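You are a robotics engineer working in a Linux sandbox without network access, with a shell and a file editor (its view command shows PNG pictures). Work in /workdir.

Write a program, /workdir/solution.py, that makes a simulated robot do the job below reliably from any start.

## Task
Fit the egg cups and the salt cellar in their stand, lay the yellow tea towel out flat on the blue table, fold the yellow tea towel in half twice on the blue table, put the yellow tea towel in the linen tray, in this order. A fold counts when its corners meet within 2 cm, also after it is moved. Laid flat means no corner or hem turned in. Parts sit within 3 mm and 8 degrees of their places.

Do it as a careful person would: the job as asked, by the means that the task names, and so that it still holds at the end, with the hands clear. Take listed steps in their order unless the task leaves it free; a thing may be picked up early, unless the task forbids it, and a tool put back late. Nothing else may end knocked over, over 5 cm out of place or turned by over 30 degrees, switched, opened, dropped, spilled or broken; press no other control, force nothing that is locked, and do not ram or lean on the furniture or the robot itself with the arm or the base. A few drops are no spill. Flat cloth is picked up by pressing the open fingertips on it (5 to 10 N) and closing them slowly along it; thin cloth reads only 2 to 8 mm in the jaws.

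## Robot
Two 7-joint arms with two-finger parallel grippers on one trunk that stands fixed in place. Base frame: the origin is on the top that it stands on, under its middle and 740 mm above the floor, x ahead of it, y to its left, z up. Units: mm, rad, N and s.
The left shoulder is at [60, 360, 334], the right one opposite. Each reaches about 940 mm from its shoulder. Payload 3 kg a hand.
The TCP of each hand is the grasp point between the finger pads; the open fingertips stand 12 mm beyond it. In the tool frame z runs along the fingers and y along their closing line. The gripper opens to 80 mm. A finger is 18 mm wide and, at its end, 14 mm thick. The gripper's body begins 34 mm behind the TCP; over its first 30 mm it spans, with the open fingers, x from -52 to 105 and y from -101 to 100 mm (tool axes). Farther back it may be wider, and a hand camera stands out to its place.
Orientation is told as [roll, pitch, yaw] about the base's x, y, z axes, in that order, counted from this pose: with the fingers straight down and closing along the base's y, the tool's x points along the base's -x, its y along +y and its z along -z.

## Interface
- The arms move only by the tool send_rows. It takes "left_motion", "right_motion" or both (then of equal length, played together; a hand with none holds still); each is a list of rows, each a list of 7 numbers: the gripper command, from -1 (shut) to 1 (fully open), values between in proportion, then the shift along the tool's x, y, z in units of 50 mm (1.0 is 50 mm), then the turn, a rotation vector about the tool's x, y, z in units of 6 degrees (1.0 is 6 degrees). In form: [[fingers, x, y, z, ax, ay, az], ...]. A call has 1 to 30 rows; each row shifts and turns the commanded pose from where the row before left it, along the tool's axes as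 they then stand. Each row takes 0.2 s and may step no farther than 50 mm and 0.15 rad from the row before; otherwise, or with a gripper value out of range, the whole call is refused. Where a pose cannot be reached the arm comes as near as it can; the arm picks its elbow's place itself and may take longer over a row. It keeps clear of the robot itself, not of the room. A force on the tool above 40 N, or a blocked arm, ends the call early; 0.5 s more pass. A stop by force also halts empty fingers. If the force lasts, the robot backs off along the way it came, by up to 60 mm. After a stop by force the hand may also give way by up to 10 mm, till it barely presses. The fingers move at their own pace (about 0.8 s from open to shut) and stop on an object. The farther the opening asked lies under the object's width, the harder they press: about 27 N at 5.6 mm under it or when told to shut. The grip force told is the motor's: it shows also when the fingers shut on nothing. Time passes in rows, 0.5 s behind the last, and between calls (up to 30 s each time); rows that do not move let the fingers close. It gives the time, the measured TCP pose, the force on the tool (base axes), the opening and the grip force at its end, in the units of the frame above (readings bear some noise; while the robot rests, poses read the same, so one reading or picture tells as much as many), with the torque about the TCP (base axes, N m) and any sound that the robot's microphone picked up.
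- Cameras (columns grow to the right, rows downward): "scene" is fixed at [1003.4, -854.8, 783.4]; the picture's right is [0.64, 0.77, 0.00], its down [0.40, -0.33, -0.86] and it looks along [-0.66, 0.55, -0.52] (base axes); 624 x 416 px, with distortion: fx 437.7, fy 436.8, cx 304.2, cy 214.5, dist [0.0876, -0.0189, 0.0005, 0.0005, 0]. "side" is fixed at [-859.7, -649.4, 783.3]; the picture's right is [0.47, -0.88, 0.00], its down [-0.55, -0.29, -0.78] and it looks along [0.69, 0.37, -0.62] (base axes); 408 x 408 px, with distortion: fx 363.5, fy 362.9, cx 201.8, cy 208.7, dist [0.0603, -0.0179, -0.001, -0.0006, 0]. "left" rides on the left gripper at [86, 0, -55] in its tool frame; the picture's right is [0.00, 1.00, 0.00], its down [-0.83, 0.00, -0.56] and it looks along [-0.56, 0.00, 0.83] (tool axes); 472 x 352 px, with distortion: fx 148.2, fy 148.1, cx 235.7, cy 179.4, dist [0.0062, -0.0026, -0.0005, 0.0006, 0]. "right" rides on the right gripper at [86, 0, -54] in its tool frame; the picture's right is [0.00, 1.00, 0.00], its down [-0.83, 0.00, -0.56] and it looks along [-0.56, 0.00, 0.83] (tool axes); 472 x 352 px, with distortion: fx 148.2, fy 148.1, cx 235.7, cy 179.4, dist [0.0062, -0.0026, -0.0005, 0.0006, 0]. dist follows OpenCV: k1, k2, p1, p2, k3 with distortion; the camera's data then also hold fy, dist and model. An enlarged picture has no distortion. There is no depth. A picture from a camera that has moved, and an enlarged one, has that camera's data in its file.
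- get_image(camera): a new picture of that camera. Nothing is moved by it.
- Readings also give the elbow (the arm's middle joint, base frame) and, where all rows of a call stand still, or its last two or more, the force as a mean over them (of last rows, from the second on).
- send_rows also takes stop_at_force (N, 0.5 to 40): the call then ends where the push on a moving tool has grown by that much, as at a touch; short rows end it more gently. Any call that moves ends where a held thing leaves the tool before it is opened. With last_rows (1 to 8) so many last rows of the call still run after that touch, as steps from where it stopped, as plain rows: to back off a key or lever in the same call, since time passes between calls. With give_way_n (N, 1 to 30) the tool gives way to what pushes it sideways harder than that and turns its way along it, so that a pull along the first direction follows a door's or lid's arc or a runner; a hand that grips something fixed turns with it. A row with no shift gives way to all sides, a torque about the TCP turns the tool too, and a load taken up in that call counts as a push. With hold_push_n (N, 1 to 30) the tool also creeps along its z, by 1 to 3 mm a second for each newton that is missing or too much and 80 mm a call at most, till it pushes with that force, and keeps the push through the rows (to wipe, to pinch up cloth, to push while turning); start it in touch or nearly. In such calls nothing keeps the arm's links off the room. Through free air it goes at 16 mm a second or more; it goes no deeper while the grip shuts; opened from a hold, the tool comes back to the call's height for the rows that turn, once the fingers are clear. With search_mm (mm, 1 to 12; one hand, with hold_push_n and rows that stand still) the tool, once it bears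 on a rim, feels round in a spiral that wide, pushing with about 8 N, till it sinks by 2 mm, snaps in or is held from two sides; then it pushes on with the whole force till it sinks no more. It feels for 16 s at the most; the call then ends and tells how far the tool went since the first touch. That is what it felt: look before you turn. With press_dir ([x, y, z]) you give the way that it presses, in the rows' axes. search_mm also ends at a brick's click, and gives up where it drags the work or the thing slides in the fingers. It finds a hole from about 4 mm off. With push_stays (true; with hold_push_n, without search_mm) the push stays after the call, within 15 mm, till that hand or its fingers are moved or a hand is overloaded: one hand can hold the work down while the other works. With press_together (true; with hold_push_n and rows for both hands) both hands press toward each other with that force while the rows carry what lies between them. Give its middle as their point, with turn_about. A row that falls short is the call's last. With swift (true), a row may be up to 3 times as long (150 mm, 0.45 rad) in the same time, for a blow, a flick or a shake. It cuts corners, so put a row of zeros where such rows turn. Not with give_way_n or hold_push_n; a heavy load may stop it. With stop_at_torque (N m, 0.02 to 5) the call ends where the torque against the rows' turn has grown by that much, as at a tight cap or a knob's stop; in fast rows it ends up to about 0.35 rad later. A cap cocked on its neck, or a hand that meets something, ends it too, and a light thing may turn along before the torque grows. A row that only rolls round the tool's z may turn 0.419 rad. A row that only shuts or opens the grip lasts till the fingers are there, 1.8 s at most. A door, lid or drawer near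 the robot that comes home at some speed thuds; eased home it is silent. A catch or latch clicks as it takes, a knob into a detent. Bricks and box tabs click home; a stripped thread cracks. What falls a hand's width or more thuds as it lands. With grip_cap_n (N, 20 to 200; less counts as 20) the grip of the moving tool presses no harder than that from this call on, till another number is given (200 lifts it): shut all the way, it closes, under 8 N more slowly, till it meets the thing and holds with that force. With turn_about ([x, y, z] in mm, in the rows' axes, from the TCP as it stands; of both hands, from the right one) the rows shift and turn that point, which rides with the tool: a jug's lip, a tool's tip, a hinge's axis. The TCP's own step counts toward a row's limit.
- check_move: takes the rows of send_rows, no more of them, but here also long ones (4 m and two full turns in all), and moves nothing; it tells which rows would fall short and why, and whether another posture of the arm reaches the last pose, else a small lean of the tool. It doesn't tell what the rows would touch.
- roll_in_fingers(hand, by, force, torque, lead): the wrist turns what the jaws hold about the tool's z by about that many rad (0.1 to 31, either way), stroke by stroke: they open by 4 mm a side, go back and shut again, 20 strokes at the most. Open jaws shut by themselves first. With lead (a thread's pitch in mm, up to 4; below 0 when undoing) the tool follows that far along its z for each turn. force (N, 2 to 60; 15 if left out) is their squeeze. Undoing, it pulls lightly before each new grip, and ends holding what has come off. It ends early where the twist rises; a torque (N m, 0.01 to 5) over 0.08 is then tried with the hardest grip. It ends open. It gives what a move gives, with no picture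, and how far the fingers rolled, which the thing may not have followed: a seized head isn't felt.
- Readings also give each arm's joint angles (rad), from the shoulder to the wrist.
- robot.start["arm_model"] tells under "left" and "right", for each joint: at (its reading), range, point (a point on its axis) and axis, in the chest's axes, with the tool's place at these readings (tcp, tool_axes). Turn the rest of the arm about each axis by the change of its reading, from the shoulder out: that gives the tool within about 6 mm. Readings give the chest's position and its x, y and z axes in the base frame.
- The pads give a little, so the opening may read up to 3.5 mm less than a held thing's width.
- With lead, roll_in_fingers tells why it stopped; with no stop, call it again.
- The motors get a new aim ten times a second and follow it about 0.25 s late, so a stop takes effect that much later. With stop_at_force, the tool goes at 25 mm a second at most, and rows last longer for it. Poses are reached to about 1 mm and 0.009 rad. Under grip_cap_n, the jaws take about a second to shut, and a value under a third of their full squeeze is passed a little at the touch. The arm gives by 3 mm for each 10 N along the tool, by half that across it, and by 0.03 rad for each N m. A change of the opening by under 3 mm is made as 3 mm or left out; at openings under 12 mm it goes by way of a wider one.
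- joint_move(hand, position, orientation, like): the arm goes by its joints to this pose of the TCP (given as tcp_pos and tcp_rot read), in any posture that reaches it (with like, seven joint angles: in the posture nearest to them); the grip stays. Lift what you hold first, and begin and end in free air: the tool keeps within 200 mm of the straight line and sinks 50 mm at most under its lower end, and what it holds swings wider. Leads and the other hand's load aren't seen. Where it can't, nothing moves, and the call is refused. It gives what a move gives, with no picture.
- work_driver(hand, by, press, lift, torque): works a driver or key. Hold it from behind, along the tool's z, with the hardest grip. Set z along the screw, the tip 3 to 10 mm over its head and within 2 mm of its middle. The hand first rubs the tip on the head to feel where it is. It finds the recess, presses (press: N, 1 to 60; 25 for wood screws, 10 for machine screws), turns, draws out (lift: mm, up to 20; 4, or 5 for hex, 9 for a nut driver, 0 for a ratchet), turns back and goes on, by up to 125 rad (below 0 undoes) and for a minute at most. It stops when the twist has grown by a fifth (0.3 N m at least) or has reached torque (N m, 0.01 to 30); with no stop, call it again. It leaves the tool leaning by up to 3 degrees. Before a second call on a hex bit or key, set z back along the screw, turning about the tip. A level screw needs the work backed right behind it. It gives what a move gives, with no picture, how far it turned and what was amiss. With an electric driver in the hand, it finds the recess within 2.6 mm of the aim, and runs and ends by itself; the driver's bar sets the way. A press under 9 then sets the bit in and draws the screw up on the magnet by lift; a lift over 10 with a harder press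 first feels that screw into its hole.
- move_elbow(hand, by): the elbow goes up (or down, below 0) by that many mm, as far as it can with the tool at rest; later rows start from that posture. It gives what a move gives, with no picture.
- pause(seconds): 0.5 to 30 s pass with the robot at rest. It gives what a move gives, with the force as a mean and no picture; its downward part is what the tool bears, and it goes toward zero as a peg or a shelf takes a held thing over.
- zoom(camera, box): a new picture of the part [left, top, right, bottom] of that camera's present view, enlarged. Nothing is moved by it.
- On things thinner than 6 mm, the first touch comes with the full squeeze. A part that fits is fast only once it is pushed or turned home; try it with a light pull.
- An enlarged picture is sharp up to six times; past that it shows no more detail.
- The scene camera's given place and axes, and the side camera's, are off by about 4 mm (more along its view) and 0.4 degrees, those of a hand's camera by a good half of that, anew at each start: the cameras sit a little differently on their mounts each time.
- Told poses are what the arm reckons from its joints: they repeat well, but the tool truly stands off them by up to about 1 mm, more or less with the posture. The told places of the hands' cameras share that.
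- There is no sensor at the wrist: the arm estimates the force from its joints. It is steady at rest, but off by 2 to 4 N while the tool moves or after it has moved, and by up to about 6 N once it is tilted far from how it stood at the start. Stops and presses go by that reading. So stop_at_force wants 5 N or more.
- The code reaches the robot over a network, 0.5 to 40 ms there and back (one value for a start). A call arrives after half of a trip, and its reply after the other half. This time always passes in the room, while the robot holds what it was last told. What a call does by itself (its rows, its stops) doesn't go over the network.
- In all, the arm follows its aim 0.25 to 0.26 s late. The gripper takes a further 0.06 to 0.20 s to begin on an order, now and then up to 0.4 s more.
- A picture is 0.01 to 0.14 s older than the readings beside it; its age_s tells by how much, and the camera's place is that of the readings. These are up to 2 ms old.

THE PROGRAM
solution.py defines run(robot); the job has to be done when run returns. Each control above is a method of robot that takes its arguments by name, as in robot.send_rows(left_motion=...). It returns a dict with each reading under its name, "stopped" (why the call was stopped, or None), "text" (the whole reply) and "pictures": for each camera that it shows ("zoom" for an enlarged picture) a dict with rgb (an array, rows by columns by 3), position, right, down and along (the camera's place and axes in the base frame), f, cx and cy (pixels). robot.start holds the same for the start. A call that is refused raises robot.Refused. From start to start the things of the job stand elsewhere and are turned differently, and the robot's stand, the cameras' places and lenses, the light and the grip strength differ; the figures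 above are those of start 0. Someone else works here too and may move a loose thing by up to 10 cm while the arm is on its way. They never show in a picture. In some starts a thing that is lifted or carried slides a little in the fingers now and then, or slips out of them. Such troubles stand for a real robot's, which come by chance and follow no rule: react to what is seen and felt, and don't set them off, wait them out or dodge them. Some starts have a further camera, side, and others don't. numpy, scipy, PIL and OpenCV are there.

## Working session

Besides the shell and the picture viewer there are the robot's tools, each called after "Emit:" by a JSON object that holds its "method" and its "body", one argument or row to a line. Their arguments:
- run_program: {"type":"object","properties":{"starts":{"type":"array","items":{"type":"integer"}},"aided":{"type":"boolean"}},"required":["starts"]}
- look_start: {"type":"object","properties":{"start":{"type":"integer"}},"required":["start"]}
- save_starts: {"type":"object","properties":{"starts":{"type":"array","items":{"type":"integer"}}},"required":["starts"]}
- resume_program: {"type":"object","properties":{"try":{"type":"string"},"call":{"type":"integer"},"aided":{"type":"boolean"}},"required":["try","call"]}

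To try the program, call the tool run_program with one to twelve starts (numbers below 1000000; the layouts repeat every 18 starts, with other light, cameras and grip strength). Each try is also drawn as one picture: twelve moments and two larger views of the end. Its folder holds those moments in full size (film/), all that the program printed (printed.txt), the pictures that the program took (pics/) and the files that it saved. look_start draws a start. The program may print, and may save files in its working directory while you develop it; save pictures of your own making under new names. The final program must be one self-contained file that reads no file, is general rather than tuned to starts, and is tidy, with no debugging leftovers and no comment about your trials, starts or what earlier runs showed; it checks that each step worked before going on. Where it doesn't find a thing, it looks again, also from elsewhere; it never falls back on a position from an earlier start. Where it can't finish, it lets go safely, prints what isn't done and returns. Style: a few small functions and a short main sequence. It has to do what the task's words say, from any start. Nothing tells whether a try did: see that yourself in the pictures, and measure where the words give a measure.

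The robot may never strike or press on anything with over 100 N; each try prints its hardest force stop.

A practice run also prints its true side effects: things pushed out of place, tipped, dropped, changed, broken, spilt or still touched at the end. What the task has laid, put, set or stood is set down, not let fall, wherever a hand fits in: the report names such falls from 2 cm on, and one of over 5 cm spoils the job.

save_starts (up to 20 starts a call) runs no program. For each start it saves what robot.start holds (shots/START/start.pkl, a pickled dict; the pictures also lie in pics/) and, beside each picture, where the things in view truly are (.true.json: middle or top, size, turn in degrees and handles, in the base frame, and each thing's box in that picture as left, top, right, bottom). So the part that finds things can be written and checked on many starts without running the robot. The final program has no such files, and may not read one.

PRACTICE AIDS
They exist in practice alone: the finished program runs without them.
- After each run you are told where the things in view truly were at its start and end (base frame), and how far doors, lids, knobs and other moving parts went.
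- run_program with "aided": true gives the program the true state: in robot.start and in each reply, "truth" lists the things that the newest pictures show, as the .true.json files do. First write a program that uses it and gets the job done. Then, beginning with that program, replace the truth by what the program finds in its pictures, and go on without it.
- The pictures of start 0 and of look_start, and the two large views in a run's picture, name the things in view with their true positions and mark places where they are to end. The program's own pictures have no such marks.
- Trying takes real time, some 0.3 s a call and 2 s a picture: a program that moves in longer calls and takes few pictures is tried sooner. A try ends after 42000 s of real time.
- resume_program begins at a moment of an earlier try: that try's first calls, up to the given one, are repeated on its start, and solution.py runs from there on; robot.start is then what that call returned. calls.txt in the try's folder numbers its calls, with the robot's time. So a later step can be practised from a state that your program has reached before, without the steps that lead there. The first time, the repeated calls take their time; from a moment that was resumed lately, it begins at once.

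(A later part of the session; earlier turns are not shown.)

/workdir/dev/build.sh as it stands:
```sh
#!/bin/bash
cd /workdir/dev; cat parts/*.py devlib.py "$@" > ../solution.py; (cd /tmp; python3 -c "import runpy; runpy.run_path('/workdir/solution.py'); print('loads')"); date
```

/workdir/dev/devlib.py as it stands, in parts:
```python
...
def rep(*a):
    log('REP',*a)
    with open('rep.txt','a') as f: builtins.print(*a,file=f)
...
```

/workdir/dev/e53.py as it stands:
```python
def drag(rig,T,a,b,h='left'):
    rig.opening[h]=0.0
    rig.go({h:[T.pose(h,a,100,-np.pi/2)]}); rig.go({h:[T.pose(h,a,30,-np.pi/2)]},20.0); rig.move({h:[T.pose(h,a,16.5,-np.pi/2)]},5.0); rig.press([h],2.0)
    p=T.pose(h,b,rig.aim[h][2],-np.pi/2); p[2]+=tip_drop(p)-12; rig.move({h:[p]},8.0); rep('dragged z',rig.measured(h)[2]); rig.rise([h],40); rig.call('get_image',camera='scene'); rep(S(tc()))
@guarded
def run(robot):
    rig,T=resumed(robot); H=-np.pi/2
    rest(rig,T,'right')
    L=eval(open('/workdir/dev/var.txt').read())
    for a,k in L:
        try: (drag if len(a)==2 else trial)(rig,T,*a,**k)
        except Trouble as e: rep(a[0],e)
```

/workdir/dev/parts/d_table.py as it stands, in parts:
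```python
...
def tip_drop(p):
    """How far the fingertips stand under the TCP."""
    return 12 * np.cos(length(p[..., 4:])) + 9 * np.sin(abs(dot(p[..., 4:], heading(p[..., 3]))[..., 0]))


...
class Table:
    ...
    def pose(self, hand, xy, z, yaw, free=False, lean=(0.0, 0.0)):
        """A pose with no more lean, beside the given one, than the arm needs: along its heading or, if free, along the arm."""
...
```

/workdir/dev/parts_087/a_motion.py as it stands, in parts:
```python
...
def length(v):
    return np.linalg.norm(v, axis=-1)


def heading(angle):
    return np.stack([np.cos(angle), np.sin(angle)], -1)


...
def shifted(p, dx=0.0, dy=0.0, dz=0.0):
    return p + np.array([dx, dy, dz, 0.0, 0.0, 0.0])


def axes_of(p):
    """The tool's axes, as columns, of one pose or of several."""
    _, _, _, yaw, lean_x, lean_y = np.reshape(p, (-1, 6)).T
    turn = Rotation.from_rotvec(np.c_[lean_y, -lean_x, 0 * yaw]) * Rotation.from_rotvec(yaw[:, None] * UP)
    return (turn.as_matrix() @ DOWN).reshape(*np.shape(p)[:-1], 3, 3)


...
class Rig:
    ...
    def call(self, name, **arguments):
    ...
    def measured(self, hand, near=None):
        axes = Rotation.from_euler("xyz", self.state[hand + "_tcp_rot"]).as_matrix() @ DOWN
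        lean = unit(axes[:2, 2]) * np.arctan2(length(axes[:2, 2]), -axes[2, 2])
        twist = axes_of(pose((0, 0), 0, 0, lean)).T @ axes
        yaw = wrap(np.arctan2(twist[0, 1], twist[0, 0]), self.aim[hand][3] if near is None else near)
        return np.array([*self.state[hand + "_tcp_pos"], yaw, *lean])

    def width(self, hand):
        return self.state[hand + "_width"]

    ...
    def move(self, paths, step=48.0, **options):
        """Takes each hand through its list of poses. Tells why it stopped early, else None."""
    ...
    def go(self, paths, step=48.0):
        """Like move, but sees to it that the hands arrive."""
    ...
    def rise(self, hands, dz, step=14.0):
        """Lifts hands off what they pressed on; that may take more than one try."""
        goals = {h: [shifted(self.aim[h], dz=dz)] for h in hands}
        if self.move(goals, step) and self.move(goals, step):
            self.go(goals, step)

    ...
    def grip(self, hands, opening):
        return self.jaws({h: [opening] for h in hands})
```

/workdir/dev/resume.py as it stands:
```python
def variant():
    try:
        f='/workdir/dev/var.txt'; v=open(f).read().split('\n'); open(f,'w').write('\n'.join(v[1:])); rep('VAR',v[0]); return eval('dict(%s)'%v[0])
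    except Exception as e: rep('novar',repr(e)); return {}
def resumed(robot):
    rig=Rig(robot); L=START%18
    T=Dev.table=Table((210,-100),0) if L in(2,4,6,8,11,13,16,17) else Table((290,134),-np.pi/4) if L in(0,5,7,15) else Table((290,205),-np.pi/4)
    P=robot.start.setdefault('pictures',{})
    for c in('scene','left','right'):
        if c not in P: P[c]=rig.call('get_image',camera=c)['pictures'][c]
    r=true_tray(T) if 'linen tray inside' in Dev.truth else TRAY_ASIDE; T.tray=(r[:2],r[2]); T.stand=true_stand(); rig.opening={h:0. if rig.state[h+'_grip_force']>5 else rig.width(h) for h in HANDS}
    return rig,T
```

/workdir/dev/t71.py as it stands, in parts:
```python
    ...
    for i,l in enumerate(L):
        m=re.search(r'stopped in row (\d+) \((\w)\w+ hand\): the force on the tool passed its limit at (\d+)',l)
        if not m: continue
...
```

```bash
cd /workdir/dev; cat parts/d_table.py | sed -n 1,128p; cat devlib.py
```

```text
# ---------------------------------------------------------------- the table

TABLE_HALF = np.array([375.0, 625.0])
TRAY_HALF = np.array([162.5, 117.5])
TABLE = Box(TABLE_HALF, (-25.0, 0.0), False)
TRAY = Box(TRAY_HALF, (12.0, 30.0), True)
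STAND = Box((66.0, 66.0), (0.0, 16.0), True)


def tip_drop(p):
    """How far the fingertips stand under the TCP."""
    return 12 * np.cos(length(p[..., 4:])) + 9 * np.sin(abs(dot(p[..., 4:], heading(p[..., 3]))[..., 0]))


def strain(hand, poses):
    """By how much poses leave the arm too folded, too stretched, or with its elbow far behind the shoulder."""
    along = axes_of(poses)[..., 2]
    flange = poses[..., :3] - HAND * along - SHOULDER[hand]
    wrist = flange - WRIST * unit(flange - dot(flange, along) * along)
    span = length(wrist)
    bend = np.arccos(np.clip((span ** 2 + 327 ** 2 - 393 ** 2) / (654 * span), -1, 1))
    elbow = 327 * np.cos(np.arctan2(wrist[..., 2], length(wrist[..., :2])) + bend)
    return np.maximum(0, np.maximum(236 - span, span - 675)) + np.maximum(0, -110 - elbow)


class Table:
    """The blue table, with a frame of its own: x toward its front edge, y along it to the left."""

    def __init__(self, centre, angle):
        self.centre, self.angle = np.asarray(centre, float), angle
        self.obstacles = MAST_BALLS
        self.tray = self.stand = None
        self.eased = np.zeros(2)
        self.shunned = {h: [] for h in HANDS}

    @property
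    def axes(self):
        return np.array([heading(self.angle), across(heading(self.angle))])

    def set_front(self, left, right):
        """Moves the frame a little, so that the front edge goes through two of its points."""
        middle, way = self.at((left + right) / 2), (left - right) @ self.axes
        self.angle = angle_of(-across(way))
        self.centre = middle - np.array([TABLE_HALF[0], (left[1] + right[1]) / 2]) @ self.axes

    def at(self, xy):
        return self.centre + np.asarray(xy, float) @ self.axes

    def of(self, point):
        return (np.asarray(point, float)[..., :2] - self.centre) @ self.axes.T

    def pose(self, hand, xy, z, yaw, free=False, lean=(0.0, 0.0)):
        """A pose with no more lean, beside the given one, than the arm needs: along its heading or, if free, along the arm."""
        xy = self.at(xy)
        yaw = wrist_yaw(hand, xy, yaw + self.angle)
        leans = np.arange(-0.62 - min(z, 200) / 500, 0.36 + min(z, 400) / 450, 0.02).round(2)
        leans = np.r_[0.0, leans]
        poses = np.tile(pose(xy, z, yaw), (len(leans), 1))
        poses[:, 4:] = leans[:, None] * heading(bearing(hand, xy) if free else yaw) + np.asarray(lean) @ self.axes
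        crowding = np.maximum(0, 8 - gap(hand_balls(poses[:, :3], axes_of(poses)), self.obstacles))
        return poses[np.argmin(strain(hand, poses) + 3 * crowding + 10 * abs(leans))]

    def pair(self, centre, span, z, turn=0.0):
        """Poses of the hands face to face: side by side, or after a quarter turn with the left one nearer."""
        way = heading(np.pi / 2 + turn) * span / 2
        poses = {h: self.pose(h, centre + SIDE[h] * way, z, turn - SIDE[h] * np.pi / 2, z > 100 or centre[0] > 300) for h in HANDS}
        return {h: p if span > 260 or p[4:].any() else np.r_[p[:4], 0.08 * heading(p[3])] for h, p in poses.items()}


def find_table(rig):
    """The table, on which both arms stand, and the tray on it."""
    views = [View(picture, rig.state, name if name in HANDS else None) for name, picture in rig.robot.start["pictures"].items()]
    centre, angle, _ = TABLE.find(views, lambda grid, angle: np.minimum(
        *[inside(SHOULDER[h][:2], grid, angle, TABLE_HALF) for h in HANDS]) > 20)
    table = Table(centre, angle)
    centre, angle, _ = TRAY.find(views, lambda grid, _: inside(table.of(grid), 0, 0, TABLE_HALF) > 100)
    table.tray = table.of(centre), wrap(angle - table.angle, 0, np.pi)
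    return table


def follow(rig, pairs, step=48.0):
    rig.go({h: [pair[h] for pair in pairs] for h in pairs[0]}, step)


def lift(rig, table, hands, z, step=48.0):
    """Takes hands straight up, if they are lower than that."""
    low = [h for h in hands if rig.aim[h][2] < z - 1]
    poses = {h: table.pose(h, table.of(rig.aim[h]), z, rig.aim[h][3] - table.angle) for h in low}
    if low:
        rig.go({h: [np.r_[p[:3], rig.aim[h][3], p[4:]]] for h, p in poses.items()}, step)


def swing(rig, hand, goal, radius, z):
    """Takes a hand to a pose on an arc round its own foot."""
    start = rig.aim[hand]
    first, last = bearing(hand, start), bearing(hand, goal)
    shares = np.linspace(0, 1, int(abs(last - first) / 0.45) + 2)[1:-1]
    lean = np.clip((z - 450) / 550, 0, 0.55)
    arc = [pose(SHOULDER[hand][:2] + heading(b) * radius, z, start[3] + (goal[3] - start[3]) * k, heading(b) * lean)
           for k, b in zip(shares, first + (last - first) * shares)]
    rig.go({hand: arc + [goal]})
    rig.raise_elbows([hand])


def top_view(views, points):
    """The colours at a grid of points, each from the views that look down on it most steeply, less the table's."""
    total, weights = 0.0, 1e-12
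    for view in views:
        colour, seen = view.sample(points)
        if seen.sum() > 50:
            bare = seen & (colour[..., 1] < np.percentile(colour[seen, 1], 15) + 0.1)
            weight = seen * unit(view.position - points)[..., 2] ** 12
            total, weights = total + weight[..., None] * (colour - np.median(colour[bare], axis=0)), weights + weight
    return (total / np.atleast_3d(weights) + np.zeros(points.shape)).astype(np.float32), weights > 1e-9


def disc(radius):
    return cv2.getStructuringElement(cv2.MORPH_ELLIPSE, (2 * radius + 1, 2 * radius + 1))


def main_part(mask, weights):
    """The connected part of a mask that has the most weight, with its holes filled."""
    labels, count = ndimage.label(mask)
    if not count:
        return mask > 0
    return ndimage.binary_fill_holes(labels == 1 + np.argmax(ndimage.sum(weights, labels, range(1, count + 1))))

# ======================= development only
import os, time, builtins, traceback, pickle
np.set_printoptions(precision=1, suppress=True, linewidth=200, formatter={'float': lambda v: '%.1f' % v, 'int': lambda v: '%d' % v})
def log(*a):
    with open('log.txt', 'a') as f: builtins.print(*a, file=f)
def rep(*a):
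    log('REP',*a)
    with open('rep.txt','a') as f: builtins.print(*a,file=f)
def S(a): return str(np.round(np.asarray(a,float)).astype(int).tolist()).replace(' ','')
try: START = int(os.getcwd().split('start')[-1])
except Exception: START = 0
VAR = START // 18
class Dev:
    truth = {}; n = 0; t0 = time.time(); k = 0; tag = ''; table = None; cams = {}
def note_truth(r):
    for name in {t['name'] for t in r.get('truth') or []}:
        Dev.truth[name] = [t for t in r['truth'] if t['name'] == name]
_call = Rig.call
def dev_call(self, name, **k):
    t = time.time(); r = _call(self, name, **k); note_truth(r); Dev.n += 1
    if name == 'check_move':
        if 'short' in r['text']: log('#%d' % Dev.n, 'check', r['text'][:260].replace('\n', ' | '))
    elif name in ('zoom','get_image'):
        p=next(iter(r['pictures'].values())) if name=='get_image' else r['pictures']['zoom']; Dev.k+=1; f='s%02d_%s_%s'%(Dev.k,Dev.tag,k['camera'][0])
        cv2.imwrite(f+'.png',np.ascontiguousarray(p['rgb'][:,:,::-1])); log('#%d'%Dev.n,f)
        pickle.dump(({a:b for a,b in p.items() if a!='rgb'},{a:b for a,b in self.state.items() if a not in('pictures','truth')},dict(Dev.truth)),open(f+'.pkl','wb'))
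    elif 'left_tcp_pos' in r:
        hs = [h for h in HANDS if h + '_motion' in k or k.get('hand') == h] or list(HANDS); T=Dev.table
        def P(h):
            m=self.measured(h); return np.r_[T.of(m),m[2],np.degrees(m[3]-T.angle),np.degrees(m[4:]@T.axes.T)] if T else np.r_[m[:3],np.degrees(m[3:])]
        log('#%d' % Dev.n, name[:9], 't', r['t'], *['%s %s F%s w%s/%s q%s e%s' % (h[0], P(h), S(r[h + '_wrist_force']), r[h + '_width'], r[h + '_grip_force'], str([round(float(v), 2) for v in r[h + '_joint angles']]).replace(' ', ''), S(r[h + '_elbow'])) for h in hs],
            (r['stopped'] or '')[:90], *[(a, r[a]) for a in r if name!='move_elbow' and any(w in a for w in('reach','short','sound','heard'))])
        if r['stopped'] and 'its limit' in r['stopped']: rep('!%s #%d'%(r['stopped'].split(' at ')[1][:5],Dev.n),Dev.tag)
    return r
Rig.call = dev_call
def snap(rig, tag, xy=(190,100), z=0, r=380, cam='scene'):
    old=Dev.tag; Dev.tag=tag
    if cam not in Dev.cams: Dev.cams[cam] = rig.robot.start['pictures'].get(cam) or rig.call('get_image', camera=cam)['pictures'][cam]
    p = Dev.cams[cam]; d = np.r_[Dev.table.at(xy),z] - p['position']; z = d @ p['along']; u = p['f'] * (d @ p['right']) / z + p['cx']; v = p['f'] * (d @ p['down']) / z + p['cy']; w = p['f'] * r / z
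    H, W = p['rgb'].shape[:2]; w=min(w,W/2); u=np.clip(u,w,W-w); v=np.clip(v,w*H/W,H-w*H/W)
    rig.call('zoom', camera=cam, box=[float(u - w), float(v - w * H / W), float(u + w), float(v + w * H / W)]); Dev.tag=old
def guarded(f):
    def run(robot):
        note_truth(robot.start)
        try: f(robot)
        except Exception as e:
            log(traceback.format_exc()); rep('EXC #%d'%Dev.n, repr(e)[:150], [x.name for x in traceback.extract_tb(e.__traceback__)][2:])
        log('REAL', int(time.time() - Dev.t0))
    return run
def true_table():
    t=Dev.truth['blue table'][0]; Dev.table=Table(t['top'][:2],wrap(np.radians(t['yaw'])+np.pi/2)); return Dev.table
def tw(): return Dev.truth['yellow tea towel'][0]
def tc(): c=np.array(tw()['own_corners']); return np.c_[Dev.table.of(c),c[:,2]]
def tell(tag,*more):
    if 'yellow tea towel' not in Dev.truth: return rep(tag,*more)
    c=tc(); rep(tag,'#%d'%Dev.n,tw()['lies_open'],'top',int(tw()['top_z']),S([length(c[i]-c[i-1]) for i in range(4)]),*more); log('corners',S(c))
def gaps(): c=tc(); return S([length(c[i]-c[j]) for i,j in((0,3),(1,2),(0,1),(2,3),(0,2),(1,3))])
def watch(name,after=None):
    f=globals()[name]
    def g(*a,**k):
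        old=Dev.tag; Dev.tag=name if name not in('survey','towel_on_table','pinch','stretch') else old; log('>>',name)
        try: r=f(*a,**k)
        finally: Dev.tag=old
        if after: after(r,*a,**k)
        return r
    globals()[name]=g
```

```bash
cd /workdir/dev; grep -n "^#3[0-9][0-9] " ../runs/088_start220/log.txt | sed -n 1,12p | cut -c1-230; cat > e54.py <<'EOF'
def trial(rig,T,name,xy,yaw,opening,depth,lean=(0,0),R=4.0,N=4,h='left',zig=False,n=14):
    p=T.pose(h,xy,15,yaw,lean=lean); p[2]=tip_drop(p)+4.2
    rig.opening[h]=opening
    rig.go({h:[T.pose(h,xy,50,yaw)]})
    rig.go({h:[shifted(p,dz=12)]},step=20.0)
    out=[]
    for i in range(2 if opening==0 else 1):
        rig.move({h:[p]},step=6.0)
        off=rig.measured(h)[2]-p[2]
        k=np.arange(n+5); c=R*heading(2*np.pi*k/N)
        if zig: c=c[:,:1]*heading(p[3])
        c[0]=0;c[-1]=0
        z=-(2.1+depth)*np.interp(k,(0,3,n+2,n+4),(0,1,1,0))
        d=np.diff(np.c_[c,z],axis=0)
        w=np.interp(k[1:],(4,n-2,n-1),(opening,min(opening,12),0))
        rows=np.c_[w/40-1,d@axes_of(p)/50,0*d].tolist()
        why=rig.call('send_rows',**{h+'_motion':rows})['stopped']; rig.opening[h]=0.0
        if why: rig.aim[h]=rig.measured(h)
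        out.append('off %.1f z%.1f w%.1f/%.1f %s'%(off,rig.measured(h)[2]-p[2],rig.width(h),rig.state[h+'_grip_force'],'!'+why.split(' at ')[1][:3]+'r'+why.split('row ')[1][:2] if why and 'limit' in why else why or ''))
    rep(name,'d',depth,'R',R,'N',N,'L%.2f'%length(p[4:]),*out)
    rig.rise([h],30)
    if opening: rep('held',rig.width(h),rig.state[h+'_grip_force']); rig.grip([h],40.0)
EOF
cat > var.txt <<'EOF'
[(((272,-143),(45,130)),{}),(('a',(45,130),0,0.,2.8),{}),(('b',(45,130),0,0.,2.8),dict(R=2.0)),(('c',(45,130),0,0.,2.8),dict(R=6.0,N=6)),(('d',(45,130),0,0.,2.8),dict(zig=True)),
(((45,130),(90,310)),{}),(('f',(90,310),H,0.,2.8,(0,0.3)),{}),(('g',(90,310),H,0.,2.8,(0,0.3)),dict(R=2.0)),(('h',(90,310),H,0.,2.8,(0,0.3)),dict(R=6.0,N=6)),(('i',(90,310),H,0.,2.8,(0,0.3)),dict(R=8.0,N=5)),(('j',(90,310),H,0.,2.8),{}),
(('p',(90,300),H,50.,2.8,(0,0.3)),{})]
EOF
./build.sh cupdev.py clothdev.py resume.py e54.py e53.py
```

```text
494:#300 send_rows t 455.7 l [24.8 105.8 14.1 0.7 -0.0 0.1] F[0,4,2] w48.0/0.0 q[0.58,0.43,0.36,2.61,-0.87,0.19,1.77] e[214,225,588] r [356.1 111.0 13.8 180.6 0.1 0.0] F[-2,-2,0] w48.0/0.1 q[0.51,0.74,0.11,1.88,-0.15,0.53,-2.42] e
497:#301 send_rows t 456.8 l [24.8 105.8 13.9 0.7 0.0 0.0] F[0,6,11] w48.0/0.0 q[0.58,0.44,0.35,2.61,-0.87,0.19,1.78] e[214,224,588] r [356.1 111.1 13.7 180.6 0.1 0.0] F[-2,-2,1] w48.0/0.0 q[0.51,0.74,0.11,1.88,-0.15,0.53,-2.42] e
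499:#302 send_rows t 465.2 l [24.7 105.8 14.3 0.7 0.2 0.0] F[2,1,1] w2.9/7.2 q[0.59,0.43,0.35,2.61,-0.87,0.19,1.78] e[214,224,588] r [356.8 110.9 13.7 180.6 0.1 0.0] F[-2,-2,2] w2.9/6.7 q[0.51,0.74,0.11,1.88,-0.15,0.53,-2.42] e[29
501:#303 send_rows t 466.1 l [24.7 105.9 15.2 0.7 0.1 0.0] F[1,2,-1] w2.9/8.2 q[0.58,0.43,0.35,2.61,-0.87,0.19,1.77] e[213,225,589] r [356.3 110.9 14.8 180.6 0.1 0.0] F[-2,-1,-2] w2.9/6.3 q[0.51,0.74,0.11,1.88,-0.15,0.53,-2.42] e[
503:#304 send_rows t 467.0 l [24.7 105.9 15.5 0.7 0.2 0.0] F[1,2,-1] w7.7/0.1 q[0.58,0.43,0.35,2.61,-0.87,0.19,1.77] e[213,225,589] r [356.2 110.8 15.5 180.6 0.1 0.0] F[-3,-1,-1] w7.8/0.1 q[0.51,0.74,0.11,1.88,-0.15,0.53,-2.42] e[
505:#305 send_rows t 468.0 l [24.7 105.9 15.5 0.7 0.1 0.0] F[1,2,-1] w2.6/27.6 q[0.58,0.43,0.35,2.61,-0.87,0.19,1.77] e[213,225,589] r [356.2 110.8 15.5 180.6 0.1 0.0] F[-3,-1,-1] w2.6/28.5 q[0.51,0.74,0.11,1.88,-0.15,0.53,-2.42] 
507:#306 send_rows t 469.1 l [24.8 105.9 54.9 0.7 0.1 0.1] F[1,3,-2] w2.6/28.0 q[0.42,0.3,0.56,2.67,-0.65,0.27,1.6] e[188,255,615] r [355.7 110.5 54.3 180.6 0.1 0.0] F[-1,-2,-2] w2.6/27.6 q[0.5,0.65,0.13,1.91,-0.15,0.58,-2.42] e[2
510:#307 send_rows t 470.9 l [23.3 106.6 300.2 0.6 0.1 0.0] F[1,3,-2] w2.6/28.0 q[0.38,-0.56,0.71,2.58,0.41,1.04,0.8] e[-66,352,635] r [356.4 110.5 299.6 181.1 -0.2 0.1] F[0,-2,-3] w2.6/27.6 q[0.42,0.27,0.23,1.81,-0.07,1.07,-2.49]
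513:#308 move_elbo t 472.1 l [23.7 106.7 300.0 0.7 0.1 0.0] F[1,2,-2] w2.6/27.9 q[0.69,-0.46,0.41,2.59,0.21,0.99,0.95] e[-18,381,651] 
514:#309 send_rows t 476.4 l [428.8 186.9 300.1 -89.9 0.1 0.0] F[1,2,0] w2.6/27.5 q[0.62,0.31,-0.2,1.74,0.07,1.09,-1.17] e[211,271,609] r [430.0 -146.8 299.3 89.9 0.0 0.0] F[-1,-2,-1] w2.6/27.7 q[0.21,0.15,-0.03,1.96,0.01,1.03,-1.
516:#310 send_rows t 481.7 l [121.6 154.8 22.0 -82.6 -0.1 -0.3] F[1,3,1] w2.6/27.8 q[0.95,0.37,-0.06,2.64,0.2,0.13,-0.75] e[175,207,599] r [165.4 -175.4 22.3 97.4 -0.3 -0.3] F[1,-2,-2] w2.6/28.1 q[0.27,0.27,-0.01,2.89,0.0,-0.02,-1
518:#311 send_rows t 482.6 l [121.6 154.9 21.9 -82.6 -0.1 -0.3] F[1,3,1] w24.5/0.1 q[0.95,0.37,-0.06,2.64,0.2,0.13,-0.75] e[175,207,599] r [165.1 -176.0 22.4 97.5 0.0 0.0] F[0,0,0] w24.5/0.1 q[0.25,0.27,0.0,2.9,0.0,-0.03,-1.45] e[
loads
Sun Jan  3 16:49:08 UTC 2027
```

Emit:
{"method": "resume_program", "body": {
  "try": "088_start220",
  "call": 281,
  "aided": true
}}

```text
start 220: the program ran to its end; ended at 569 s after 90 calls; force stops 7, the hardest at 64 N; side effects: none; picture: runs/092_start220/film.png
truly, at the start (base frame, mm): egg cup stand middle [448.0, -540.0, 8.0], turned 171.0 degrees; banded egg cup middle [360.0, -305.0, 26.0], turned 86.0 degrees; banded egg cup middle [415.0, -403.0, 26.0], turned -15.0 degrees; banded egg cup middle [208.0, -534.0, 26.0], turned -10.0 degrees; banded egg cup middle [297.0, -440.0, 26.0], turned 79.0 degrees; blue salt cellar middle [549.0, -406.0, 35.0], turned -147.0 degrees; yellow tea towel middle [132.0, -913.0, 24.0], its own corners [[234.0, -806.0, 1.0], [176.0, -894.0, 1.0], [94.0, -921.0, 41.0], [207.0, -1033.0, 1.0]], 21% lying open; blue table top [210.0, -100.0, 0.0], turned -90.0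 degrees; linen tray inside top [362.0, 209.0, 5.0], turned -102.0 degrees
truly, at the end (base frame, mm): egg cup stand middle [448.0, -540.0, 8.0], turned 171.0 degrees; banded egg cup middle [480.0, -586.0, 34.0], turned -109.0 degrees; banded egg cup middle [416.0, -495.0, 34.0], turned -15.0 degrees; banded egg cup middle [493.0, -506.0, 34.0], turned 140.0 degrees; banded egg cup middle [402.0, -572.0, 34.0], turned 170.0 degrees; blue salt cellar middle [448.0, -540.0, 43.0], turned 153.0 degrees; yellow tea towel middle [334.0, -175.0, 7.0], its own corners [[590.0, -291.0, 4.0], [492.0, -210.0, 1.0], [294.0, -62.0, 3.0], [249.0, 81.0, 1.0]], 53% lying open; blue table top [210.0, -100.0, 0.0], turned -90.0 degrees; linen tray inside top [393.0, 406.0, 5.0], turned -90.0 degrees; linen tray middle [393.0, 406.0, 15.0], turned 90.0 degrees
```

```bash
cd /workdir/runs; cut -c1-170 092_start220/rep.txt
```

```text
dragged z 14.1
[[380,-191,4],[282,-110,1],[83,37,1],[54,170,19]]
a d 2.8 R 4.0 N 4 L0.00 off 1.3 z1.3 w0.0/22.3  off 1.5 z1.7 w0.0/22.1 
b d 2.8 R 2.0 N 4 L0.00 off 1.5 z1.5 w0.0/22.1  off 1.7 z2.0 w0.0/22.1 
c d 2.8 R 6.0 N 6 L0.00 off 2.2 z1.9 w0.0/22.4  off 2.0 z2.5 w0.0/21.7 
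d d 2.8 R 4.0 N 4 L0.00 off 2.6 z2.2 w0.0/21.9  off 2.2 z2.8 w0.0/22.4 
dragged z 21.7
[[380,-191,4],[282,-110,1],[84,38,3],[39,181,1]]
f d 2.8 R 4.0 N 4 L0.30 off 3.4 z3.8 w0.0/21.4  off 3.7 z3.7 w0.0/21.6 
g d 2.8 R 2.0 N 4 L0.30 off -0.1 z-0.4 w0.0/22.1  off -0.4 z-0.5 w0.0/22.0 
!40 N  #67 
!44 N  #69 
h d 2.8 R 6.0 N 6 L0.30 off -0.2 z-4.0 w0.0/21.9 !40 r6  off -0.1 z-3.6 w0.0/21.9 !44 r6 
!64 N  #74 
!48 N  #76 
i d 2.8 R 8.0 N 5 L0.30 off -0.8 z-3.8 w0.0/22.1 !64 r5  off 0.4 z-4.0 w0.0/22.1 !48 r5 
!48 N  #81 
!44 N  #83 
j d 2.8 R 4.0 N 4 L0.13 off 0.5 z-3.8 w0.0/22.2 !48 r4  off 0.4 z-3.6 w0.0/22.1 !44 r5 
!44 N  #88 
p d 2.8 R 4.0 N 4 L0.30 off -0.5 z-3.8 w49.6/0.2 !44 r5 
held 0.0 20.0
```

```bash
cd /workdir/dev; cat lg.sh; for a in "215 663 675" "218 435 445" "229 690 700"; do set -- $a; awk -v a=$2 -v b=$3 '/^#/{n=substr($1,2)+0; if(n>=a&&n<=b)print}' ../runs/088_start$1/log.txt | sed -E 's/ q\[[^]]*\]//g; s/ e\[[^]]*\]//g; s/send_rows//; s/the force on the tool passed its limit//' | cut -c1-190; echo; done
```

```text
#!/bin/bash
# lg.sh run start from to [keep-q]
awk -v a="#$3" -v b="#$(($4+1))" '$1==a{p=1} $1==b{p=0} p' ../runs/$1_start$2/log.txt | grep -v '^   C\|^>> travel\|^corners\|^\[\[' | sed -E "s/send_rows t [0-9.]* //; s/joint_mov t [0-9.]*/J/; s/ e\[[^]]*\]//g; $([ -z "$5" ] && echo 's/ q\[[^]]*\]//g;') s/([0-9]{2})\.[0-9]([] ])/\1\2/g" | cut -c1-${6:-200}
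#663  t 1026.1 l [114.3 346.1 16.1 -100.8 2.6 7.4] F[1,-2,-2] w50.0/0.0 r [31.8 -97.8 17.0 79.6 -2.3 -20.0] F[1,-1,1] w50.0/0.1 
#664  t 1027.4 l [114.3 346.1 15.1 -100.8 2.6 7.4] F[1,-1,-2] w50.0/0.1 r [31.6 -98.0 16.0 79.6 -2.3 -20.0] F[0,0,1] w50.0/0.1 
#665  t 1028.8 l [114.6 346.9 14.1 -100.9 2.6 7.4] F[2,-1,2] w50.0/0.0 r [31.8 -98.0 15.9 79.6 -2.3 -19.9] F[0,0,5] w50.0/0.1 
#666  t 1029.9 l [114.6 346.9 14.1 -101.0 2.6 7.4] F[1,-1,6] w50.0/0.0 r [31.8 -98.0 15.8 79.6 -2.4 -19.9] F[-1,-1,10] w50.0/0.0 
#667  t 1031.1 l [114.1 347.2 14.6 -101.0 2.9 7.1] F[1,-1,-2] w37.2/0.0 r [32.3 -97.2 17.3 79.7 -2.1 -19.7] F[0,0,2] w36.8/0.0 stopped in row 2 (right hand):  at 83 N (the reading
#668  t 1031.7 l [114.2 347.1 14.3 -101.0 3.0 7.1] F[2,0,-3] w37.2/0.0 r [31.9 -97.4 16.7 79.8 -2.3 -19.8] F[0,0,0] w36.8/0.1 stopped in row 1 (right hand):  at 42 N (the reading
#669  t 1032.3 l [114.2 347.0 14.3 -101.0 3.0 7.1] F[1,-1,-3] w30.4/0.5 r [31.8 -97.3 15.9 79.8 -2.3 -19.8] F[-1,2,7] w30.4/0.1 stopped in row 1 (right hand):  at 44 N (the reading
#670  t 1034.3 l [114.2 347.1 14.2 -100.9 3.0 7.1] F[2,-1,-3] w30.4/0.1 r [32.4 -96.7 16.7 79.9 -2.3 -19.7] F[0,-1,0] w30.4/0.4 stopped in row 2 (right hand):  at 73 N (the reading
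#671  t 1035.0 l [114.3 347.0 14.6 -100.9 3.1 7.0] F[2,-1,-3] w25.2/0.5 r [32.4 -96.6 16.2 79.8 -2.3 -19.7] F[1,1,4] w25.2/0.3 stopped in row 1 (right hand):  at 50 N (the reading
#672  t 1037.1 l [114.3 347.2 17.3 -101.0 3.0 7.1] F[1,-2,-4] w2.0/21.1 r [32.7 -95.9 19.8 79.9 -2.1 -19.7] F[1,0,-1] w2.4/20.7 
#673  t 1038.3 l [114.2 346.9 56.4 -100.9 3.1 7.0] F[1,-2,-4] w2.0/20.6 r [32.6 -96.4 58.3 79.7 -2.1 -19.7] F[1,1,-1] w2.4/21.0 
#674  t 1039.6 l [114.6 346.7 90.5 -100.8 4.4 23.6] F[0,-1,-2] w2.0/21.2 r [33.3 -96.0 90.0 80.0 -4.3 -26.2] F[1,1,-1] w2.4/21.0 
#675  t 1041.2 l [200.4 314.3 230.6 -90.0 -0.3 -0.0] F[2,0,-3] w2.0/21.2 r [200.8 -114.7 230.5 90.0 0.2 -0.2] F[-2,0,-1] w2.4/20.8 

#435  t 644.5 l [87.1 307.9 15.6 -90.7 1.8 8.5] F[-1,0,3] w50.2/0.1 r [79.9 -126.2 16.1 89.1 1.3 -15.8] F[-1,-1,2] w50.2/0.1 
#436  t 645.8 l [87.0 308.1 14.6 -90.8 1.7 8.5] F[-1,0,4] w50.2/0.1 r [79.9 -126.2 15.4 89.2 1.1 -15.8] F[0,-2,6] w50.2/0.9 
#437  t 646.9 l [87.0 308.2 14.5 -90.8 1.5 8.3] F[-1,-3,7] w50.2/0.4 r [79.9 -126.2 15.3 89.2 1.1 -15.8] F[-1,-2,10] w50.2/0.4 
#438  t 648.0 l [86.9 309.0 14.7 -90.8 1.4 8.6] F[0,0,1] w34.0/0.1 r [80.1 -125.8 16.7 89.3 1.1 -15.7] F[-1,0,3] w34.0/0.1 stopped in row 2 (right hand):  at 48 N (the reading
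#439  t 649.5 l [86.7 309.0 14.6 -90.7 1.4 8.6] F[0,0,1] w34.0/0.1 r [79.9 -125.2 16.0 89.1 1.0 -15.7] F[-1,-1,2] w34.0/0.0 stopped in row 3 (right hand):  at 44 N (the reading
#440  t 660.4 l [87.0 308.5 14.6 -90.6 1.7 8.4] F[-2,0,10] w2.6/28.0 r [80.0 -125.0 15.9 89.2 1.1 -15.8] F[-2,0,11] w2.3/27.5 stopped in row 8 (right hand):  at 47 N (the reading
#441  t 662.4 l [87.0 308.6 14.6 -90.6 1.7 8.4] F[-2,0,11] w2.6/28.0 r [79.9 -124.7 16.1 89.2 1.1 -15.7] F[-1,-2,3] w2.3/27.9 stopped in row 2 (right hand):  at 79 N (the reading
#442  t 664.5 l [86.9 308.7 14.7 -90.6 1.7 8.4] F[-1,-1,3] w2.6/28.3 r [79.9 -124.5 15.9 89.3 1.1 -15.8] F[0,0,2] w2.3/27.8 
#443  t 666.0 l [87.0 308.2 18.7 -90.6 1.7 8.4] F[0,-2,0] w2.6/27.8 r [80.0 -124.6 20.1 89.2 1.1 -15.8] F[0,-1,-1] w2.3/28.0 
#444  t 667.1 l [86.7 308.4 57.8 -90.6 1.7 8.4] F[-1,-1,-2] w2.6/28.2 r [79.9 -124.6 58.3 89.2 1.1 -15.8] F[-1,-1,-1] w2.3/28.6 
#445  t 668.1 l [86.7 308.8 90.9 -90.7 0.5 18.3] F[0,-2,-1] w2.6/27.6 r [80.1 -124.5 90.9 89.2 -0.3 -24.1] F[-1,-1,-1] w2.3/27.8 

#690  t 1069.5 l [40.9 346.6 15.8 -91.9 2.5 31.2] F[0,-1,5] w49.9/0.1 r [26.5 -95.7 15.8 88.1 0.7 -22.3] F[0,1,1] w49.9/0.2 
#691  t 1070.6 l [41.0 346.6 15.7 -92.0 2.5 31.2] F[-1,0,11] w49.9/0.1 r [26.7 -95.6 15.5 88.2 0.6 -22.4] F[0,0,5] w49.9/0.1 
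#692  t 1071.7 l [41.0 346.6 15.7 -92.0 2.5 31.2] F[0,0,11] w49.9/0.0 r [26.7 -95.6 15.4 88.2 0.6 -22.4] F[0,0,6] w49.9/0.0 
#693  t 1073.6 l [40.9 344.8 17.4 -92.0 2.7 31.2] F[0,-2,3] w27.1/0.1 r [27.1 -95.0 15.8 88.1 0.8 -22.2] F[-1,0,1] w29.3/0.1 stopped in row 3 (left hand):  at 49 N (the readings
#694  t 1075.0 l [40.5 344.3 16.9 -91.7 2.3 31.1] F[0,-1,2] w27.1/0.0 r [26.6 -95.0 15.4 88.1 0.7 -22.3] F[0,0,6] w29.5/0.3 stopped in row 3 (left hand):  at 53 N (the readings
#695  t 1081.2 l [40.4 344.1 16.2 -91.9 2.5 30.9] F[-4,-1,22] w2.0/27.9 r [26.8 -94.6 15.7 88.2 1.0 -22.2] F[-1,0,3] w3.7/8.5 stopped in row 7 (left hand):  at 50 N (the readings
#696  t 1082.8 l [40.5 343.7 16.8 -92.0 2.5 30.9] F[0,-1,2] w2.0/27.9 r [27.1 -94.3 16.3 88.2 1.0 -22.2] F[0,0,1] w3.7/8.0 
#697  t 1086.0 l [40.4 343.8 16.7 -92.0 2.5 31.0] F[0,-2,2] w2.0/27.5 r [27.8 -94.3 15.4 88.2 1.0 -22.0] F[-7,-2,40] w3.5/7.5 stopped in row 8 (right hand):  at 68 N (the reading
#698  t 1087.5 l [40.4 343.6 19.9 -92.0 2.5 31.0] F[0,-2,1] w2.0/27.8 r [27.7 -94.0 19.4 88.2 1.0 -22.2] F[0,-2,-1] w3.5/7.8 
#699  t 1088.4 r [27.7 -94.0 19.4 88.2 1.0 -22.2] F[0,-1,-1] w7.3/0.4 
#700  t 1089.3 r [27.7 -93.9 19.4 88.2 1.0 -22.2] F[0,-1,-1] w3.3/23.7 
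```

```bash
cd /workdir/dev; cp -r parts parts_092; grep -n "press(\|stroke\|\.jaws(" parts/*.py clothdev.py cupdev.py trace.py e41.py e30.py m1.py mock.py | cut -c1-200; cat clothdev.py trace.py e41.py e30.py
```

```text
parts/a_motion.py:193:    def press(self, hands, depth=2.3):
parts/a_motion.py:233:        return self.jaws({h: [opening] for h in hands})
parts/e3_fit.py:259:        rig.press([hand], 3.0)
parts/e3_fit.py:295:                    with contextlib.suppress(Trouble):
parts/f2_towel.py:194:        rig.press(poses, depth)
parts/f2_towel.py:195:        if not rig.jaws({h: [*np.linspace(rig.opening[h], min(rig.opening[h], 12), 7)[1:], 0, 0] for h in poses}, drift):
parts/f2_towel.py:202:            rig.jaws({h: [rig.width(h) + 4.5] for h in slack})
parts/f2_towel.py:330:    with contextlib.suppress(Trouble):
parts/f2_towel.py:423:def stroke(rig, table, patch, ends, within, depth, draw_to=None):
parts/f2_towel.py:435:    rig.press(ends, depth)
parts/f2_towel.py:448:            stroke(rig, table, patch, NEAR_CORNER, 30, 2.3, NEAR_HEM)
parts/f2_towel.py:455:            stroke(rig, table, patch, curled, 6, 1.2)
parts/f2_towel.py:550:    rig.jaws({hand: [70, 60, 50, 40, 30, 20, 12]}, {hand: axes_of(rig.aim[hand])[:, 1] / 2})
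parts/f2_towel.py:589:    rig.jaws({"left": [24.0], "right": [16.0]})
parts/f2_towel.py:611:    rig.press([hand], 1.6)
parts/f2_towel.py:636:    rig.jaws({"left": [30.0], "right": [56.0]})
parts/g_main.py:26:        with contextlib.suppress(Trouble):
parts/g_main.py:32:        with contextlib.suppress(Trouble):
parts/g_main.py:37:        with contextlib.suppress(Trouble):
clothdev.py:18:watch('pinch_tip'); watch('stroke',lambda r,*a: rep('ramp' if len(a)<7 else 'in')); watch('lay_out',lambda *a: rep('out'))
m1.py:13:    check_cameras(rig,T); stroke(rig,T,P((265,100),(350,505)),NEAR_CORNER,30,2.3,NEAR_HEM); survey(rig,T); stroke(rig,T,p,FAR_CORNER,6,1.2); stroke(rig,T,p,NEAR_CORNER,6,1.2); survey(rig,T)
def true_tray(T):
    if 'linen tray inside' not in Dev.truth: return np.r_[T.tray]
    t=Dev.truth['linen tray inside'][0]; return np.r_[T.of(t['top']),wrap(np.radians(t["yaw"])-T.angle+np.pi/2,T.tray[1] if T.tray else 0.7,np.pi)]
def sizes(p): c=p.corners; return S([length(c[i]-c[i-1]) for i in range(4)])
def w_survey(p,rig,T,hands=HANDS,*a,**k):
    c=tc()
    if len(hands)<2: return
    if p.area>.62*TOWEL.prod():
        k=[np.argmin(length(c[:,:2]-x)) for x in p.corners]; log('corners',S(c))
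        rep('F#%d'%Dev.n,'z'+S(c[k,2]),'off'+S(length(c[k,:2]-p.corners)),'tip'+S(length(p.tips-p.corners)),'m%d'%p.misfit(TOWEL),'FLAT'*bool(p.is_flat()))
    else: rep('sv#%d'%Dev.n,'A%.2f'%(p.area/TOWEL.prod()),*([sizes(p),'m%d'%min(p.misfit(TWICE_FOLDED),p.misfit(ONCE_FOLDED))] if 'fold' in Dev.tag or 'load' in Dev.tag else []))
watch('survey',w_survey)
watch('pinch',lambda r,rig,T,spots,*a,**k: rep('p'+Dev.tag.replace('pinch_','')[:3],*['%s%s/%d'%(h[0],rig.width(h),rig.state[h+'_grip_force']) if rig.width(h)>1.2 else h[0]+'X' for h in spots]))
watch('stretch',lambda r,*a: rep('span',int(r)))
_pt=pinch_tip
def pinch_tip(rig,T,h,p,tip,*a):
    log('tip',S(tip)); rep('e%d a%d'%(length(tc()[:,:2]-tip).min(),np.degrees(p.angles[length(p.edge-tip).argmin()]))); return _pt(rig,T,h,p,tip,*a)
watch('pinch_tip'); watch('stroke',lambda r,*a: rep('ramp' if len(a)<7 else 'in')); watch('lay_out',lambda *a: rep('out'))
watch('see_tray',lambda r,rig,T: log('tray',S(np.r_[T.tray]*[1,1,57.3]),'err',F1((np.r_[T.tray]-true_tray(T))*[1,1,57.3])))
watch('slide_tray',lambda r,rig,T,*a: rep('tray #%d'%Dev.n,S(true_tray(T)*[1,1,57.3])))
watch('check_cameras',lambda r,rig,T: rep('cam',*[F1(rig.camera_error[h]) for h in HANDS]))
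def w_pm(rig,T,p):
    c=tc()[:,:2]; m=[(c[i]+c[i-1])/2 for i in range(4)]; log('mid err',F1(nearest(np.array(m),p.near)-p.near),F1(nearest(np.array(m),p.far)-p.far)); return _pm(rig,T,p)
_pm=pinch_middle; pinch_middle=w_pm
def close_ups(rig,T,tag):
    old=Dev.tag; Dev.tag=tag; c=tc()
    m=c.mean(0)[:2]; h=min(HANDS,key=lambda h: length(T.of(rig.aim[h])-m))
    if rig.aim[h][2]>200: look(rig,h,square(T.at(m),50,8))
    Dev.tag=old
_fo=fold_once
def fold_once(rig,T,p):
    try: return _fo(rig,T,p)
    finally: rep('FOLD1',S(sorted(eval(gaps()))[:2])); log(S(tc()))
watch('load_tray',lambda r,rig,T: (snap(rig,'loaded',T.tray[0],0,220),0))
for n in 'fetch_towel hold_corners upper_flap lay_out_by_flap pinch_corners pinch_middle take_right_edge hang_over_edge grip_edge fold_once fold_again drop_towel'.split(): watch(n)
_rd=relay_by_diagonal
def relay_by_diagonal(rig,T,p,s): rep('DIAG',s[0]); return _rd(rig,T,p,s)
watch('relay_by_diagonal')
watch('flatten',lambda r,rig,*a: snap(rig,'flat'))
_ft=find_table
def find_table(rig): Dev.table=_ft(rig); return Dev.table
_c2=Rig.call
def traced(self,name,**k):
    r=_c2(self,name,**k)
    if getattr(Dev,'trace',0) and name=='send_rows': log('   C',S(tc()))
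    return r
Rig.call=traced
def print(*a): rep('P#%d'%Dev.n,*a)
_fs=fill_stand
def fill_stand(rig,T):
    try: _fs(rig,T)
    except Trouble as e: rep('PARTS FAILED'); T.stand=true_stand(); rest(rig,T,'left')
SURVEYS=7
def stack(): c=tc(); c=c[np.argsort(c[:,2])]; return 'G%d x%s y%s z%s'%(max(eval(gaps())),S(c[:,0]-c[0,0]),S(c[:,1]-c[0,1]),S(c[:,2]))
_fo2=fold_once
def fold_once(rig,T,p):
    Dev.trace=1
    try: return _fo2(rig,T,p)
    except Trouble: Dev.trace=0; raise
_fa2=fold_again
def fold_again(rig,T,p):
    try: p=_fa2(rig,T,p)
    except Trouble: Dev.trace=0; raise
    finally: rep('F2',stack())
    return p
watch('draw_to_edge'); watch('twice_folded',lambda r,*a: Dev.tag=='load_tray' and rep('DR',stack(),S(r.corners[[0,3]])))
watch('load_tray',lambda *a: (setattr(Dev,'trace',0),rep('LD',stack())))
class Enough(BaseException): pass
_c3=Rig.call
def capped(self,name,**k):
    if Dev.n>=CAP: rep('CAP'); raise KeyError('cap')
    return _c3(self,name,**k)
Rig.call=capped; CAP=800
ROUNDS=4
watch('towel_in_tray',lambda p,v,T: rep('intray',sizes(p),'m%d'%p.misfit(TWICE_FOLDED),'curl'+S(p.curls),S(p.points.min(0)),S(p.points.max(0))))
watch('empty_tray')
def _ck(r,rig,T):
    rep('CHECK',stack()); c=tc().mean(0); old=Dev.tag; Dev.tag='loose'; look(rig,'left',square(T.at(c[:2]+[-35,35]),75,10)); Dev.tag=old
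watch('check_tray',_ck)
_run=run
@guarded
def run(robot):
    _run(robot); rig=Rig(robot); snap(rig,'end',Dev.table.tray[0],0,220); tell('END',gaps(),'t',int(Dev.time))
_dc=Rig.call
def dc(self,name,**k):
    r=_dc(self,name,**k); Dev.time=r.get('t',getattr(Dev,'time',0)); return r
Rig.call=dc
watch('take_right_edge',lambda r,rig,*a: rep('grips',rig.width('left'),rig.width('right')))
```

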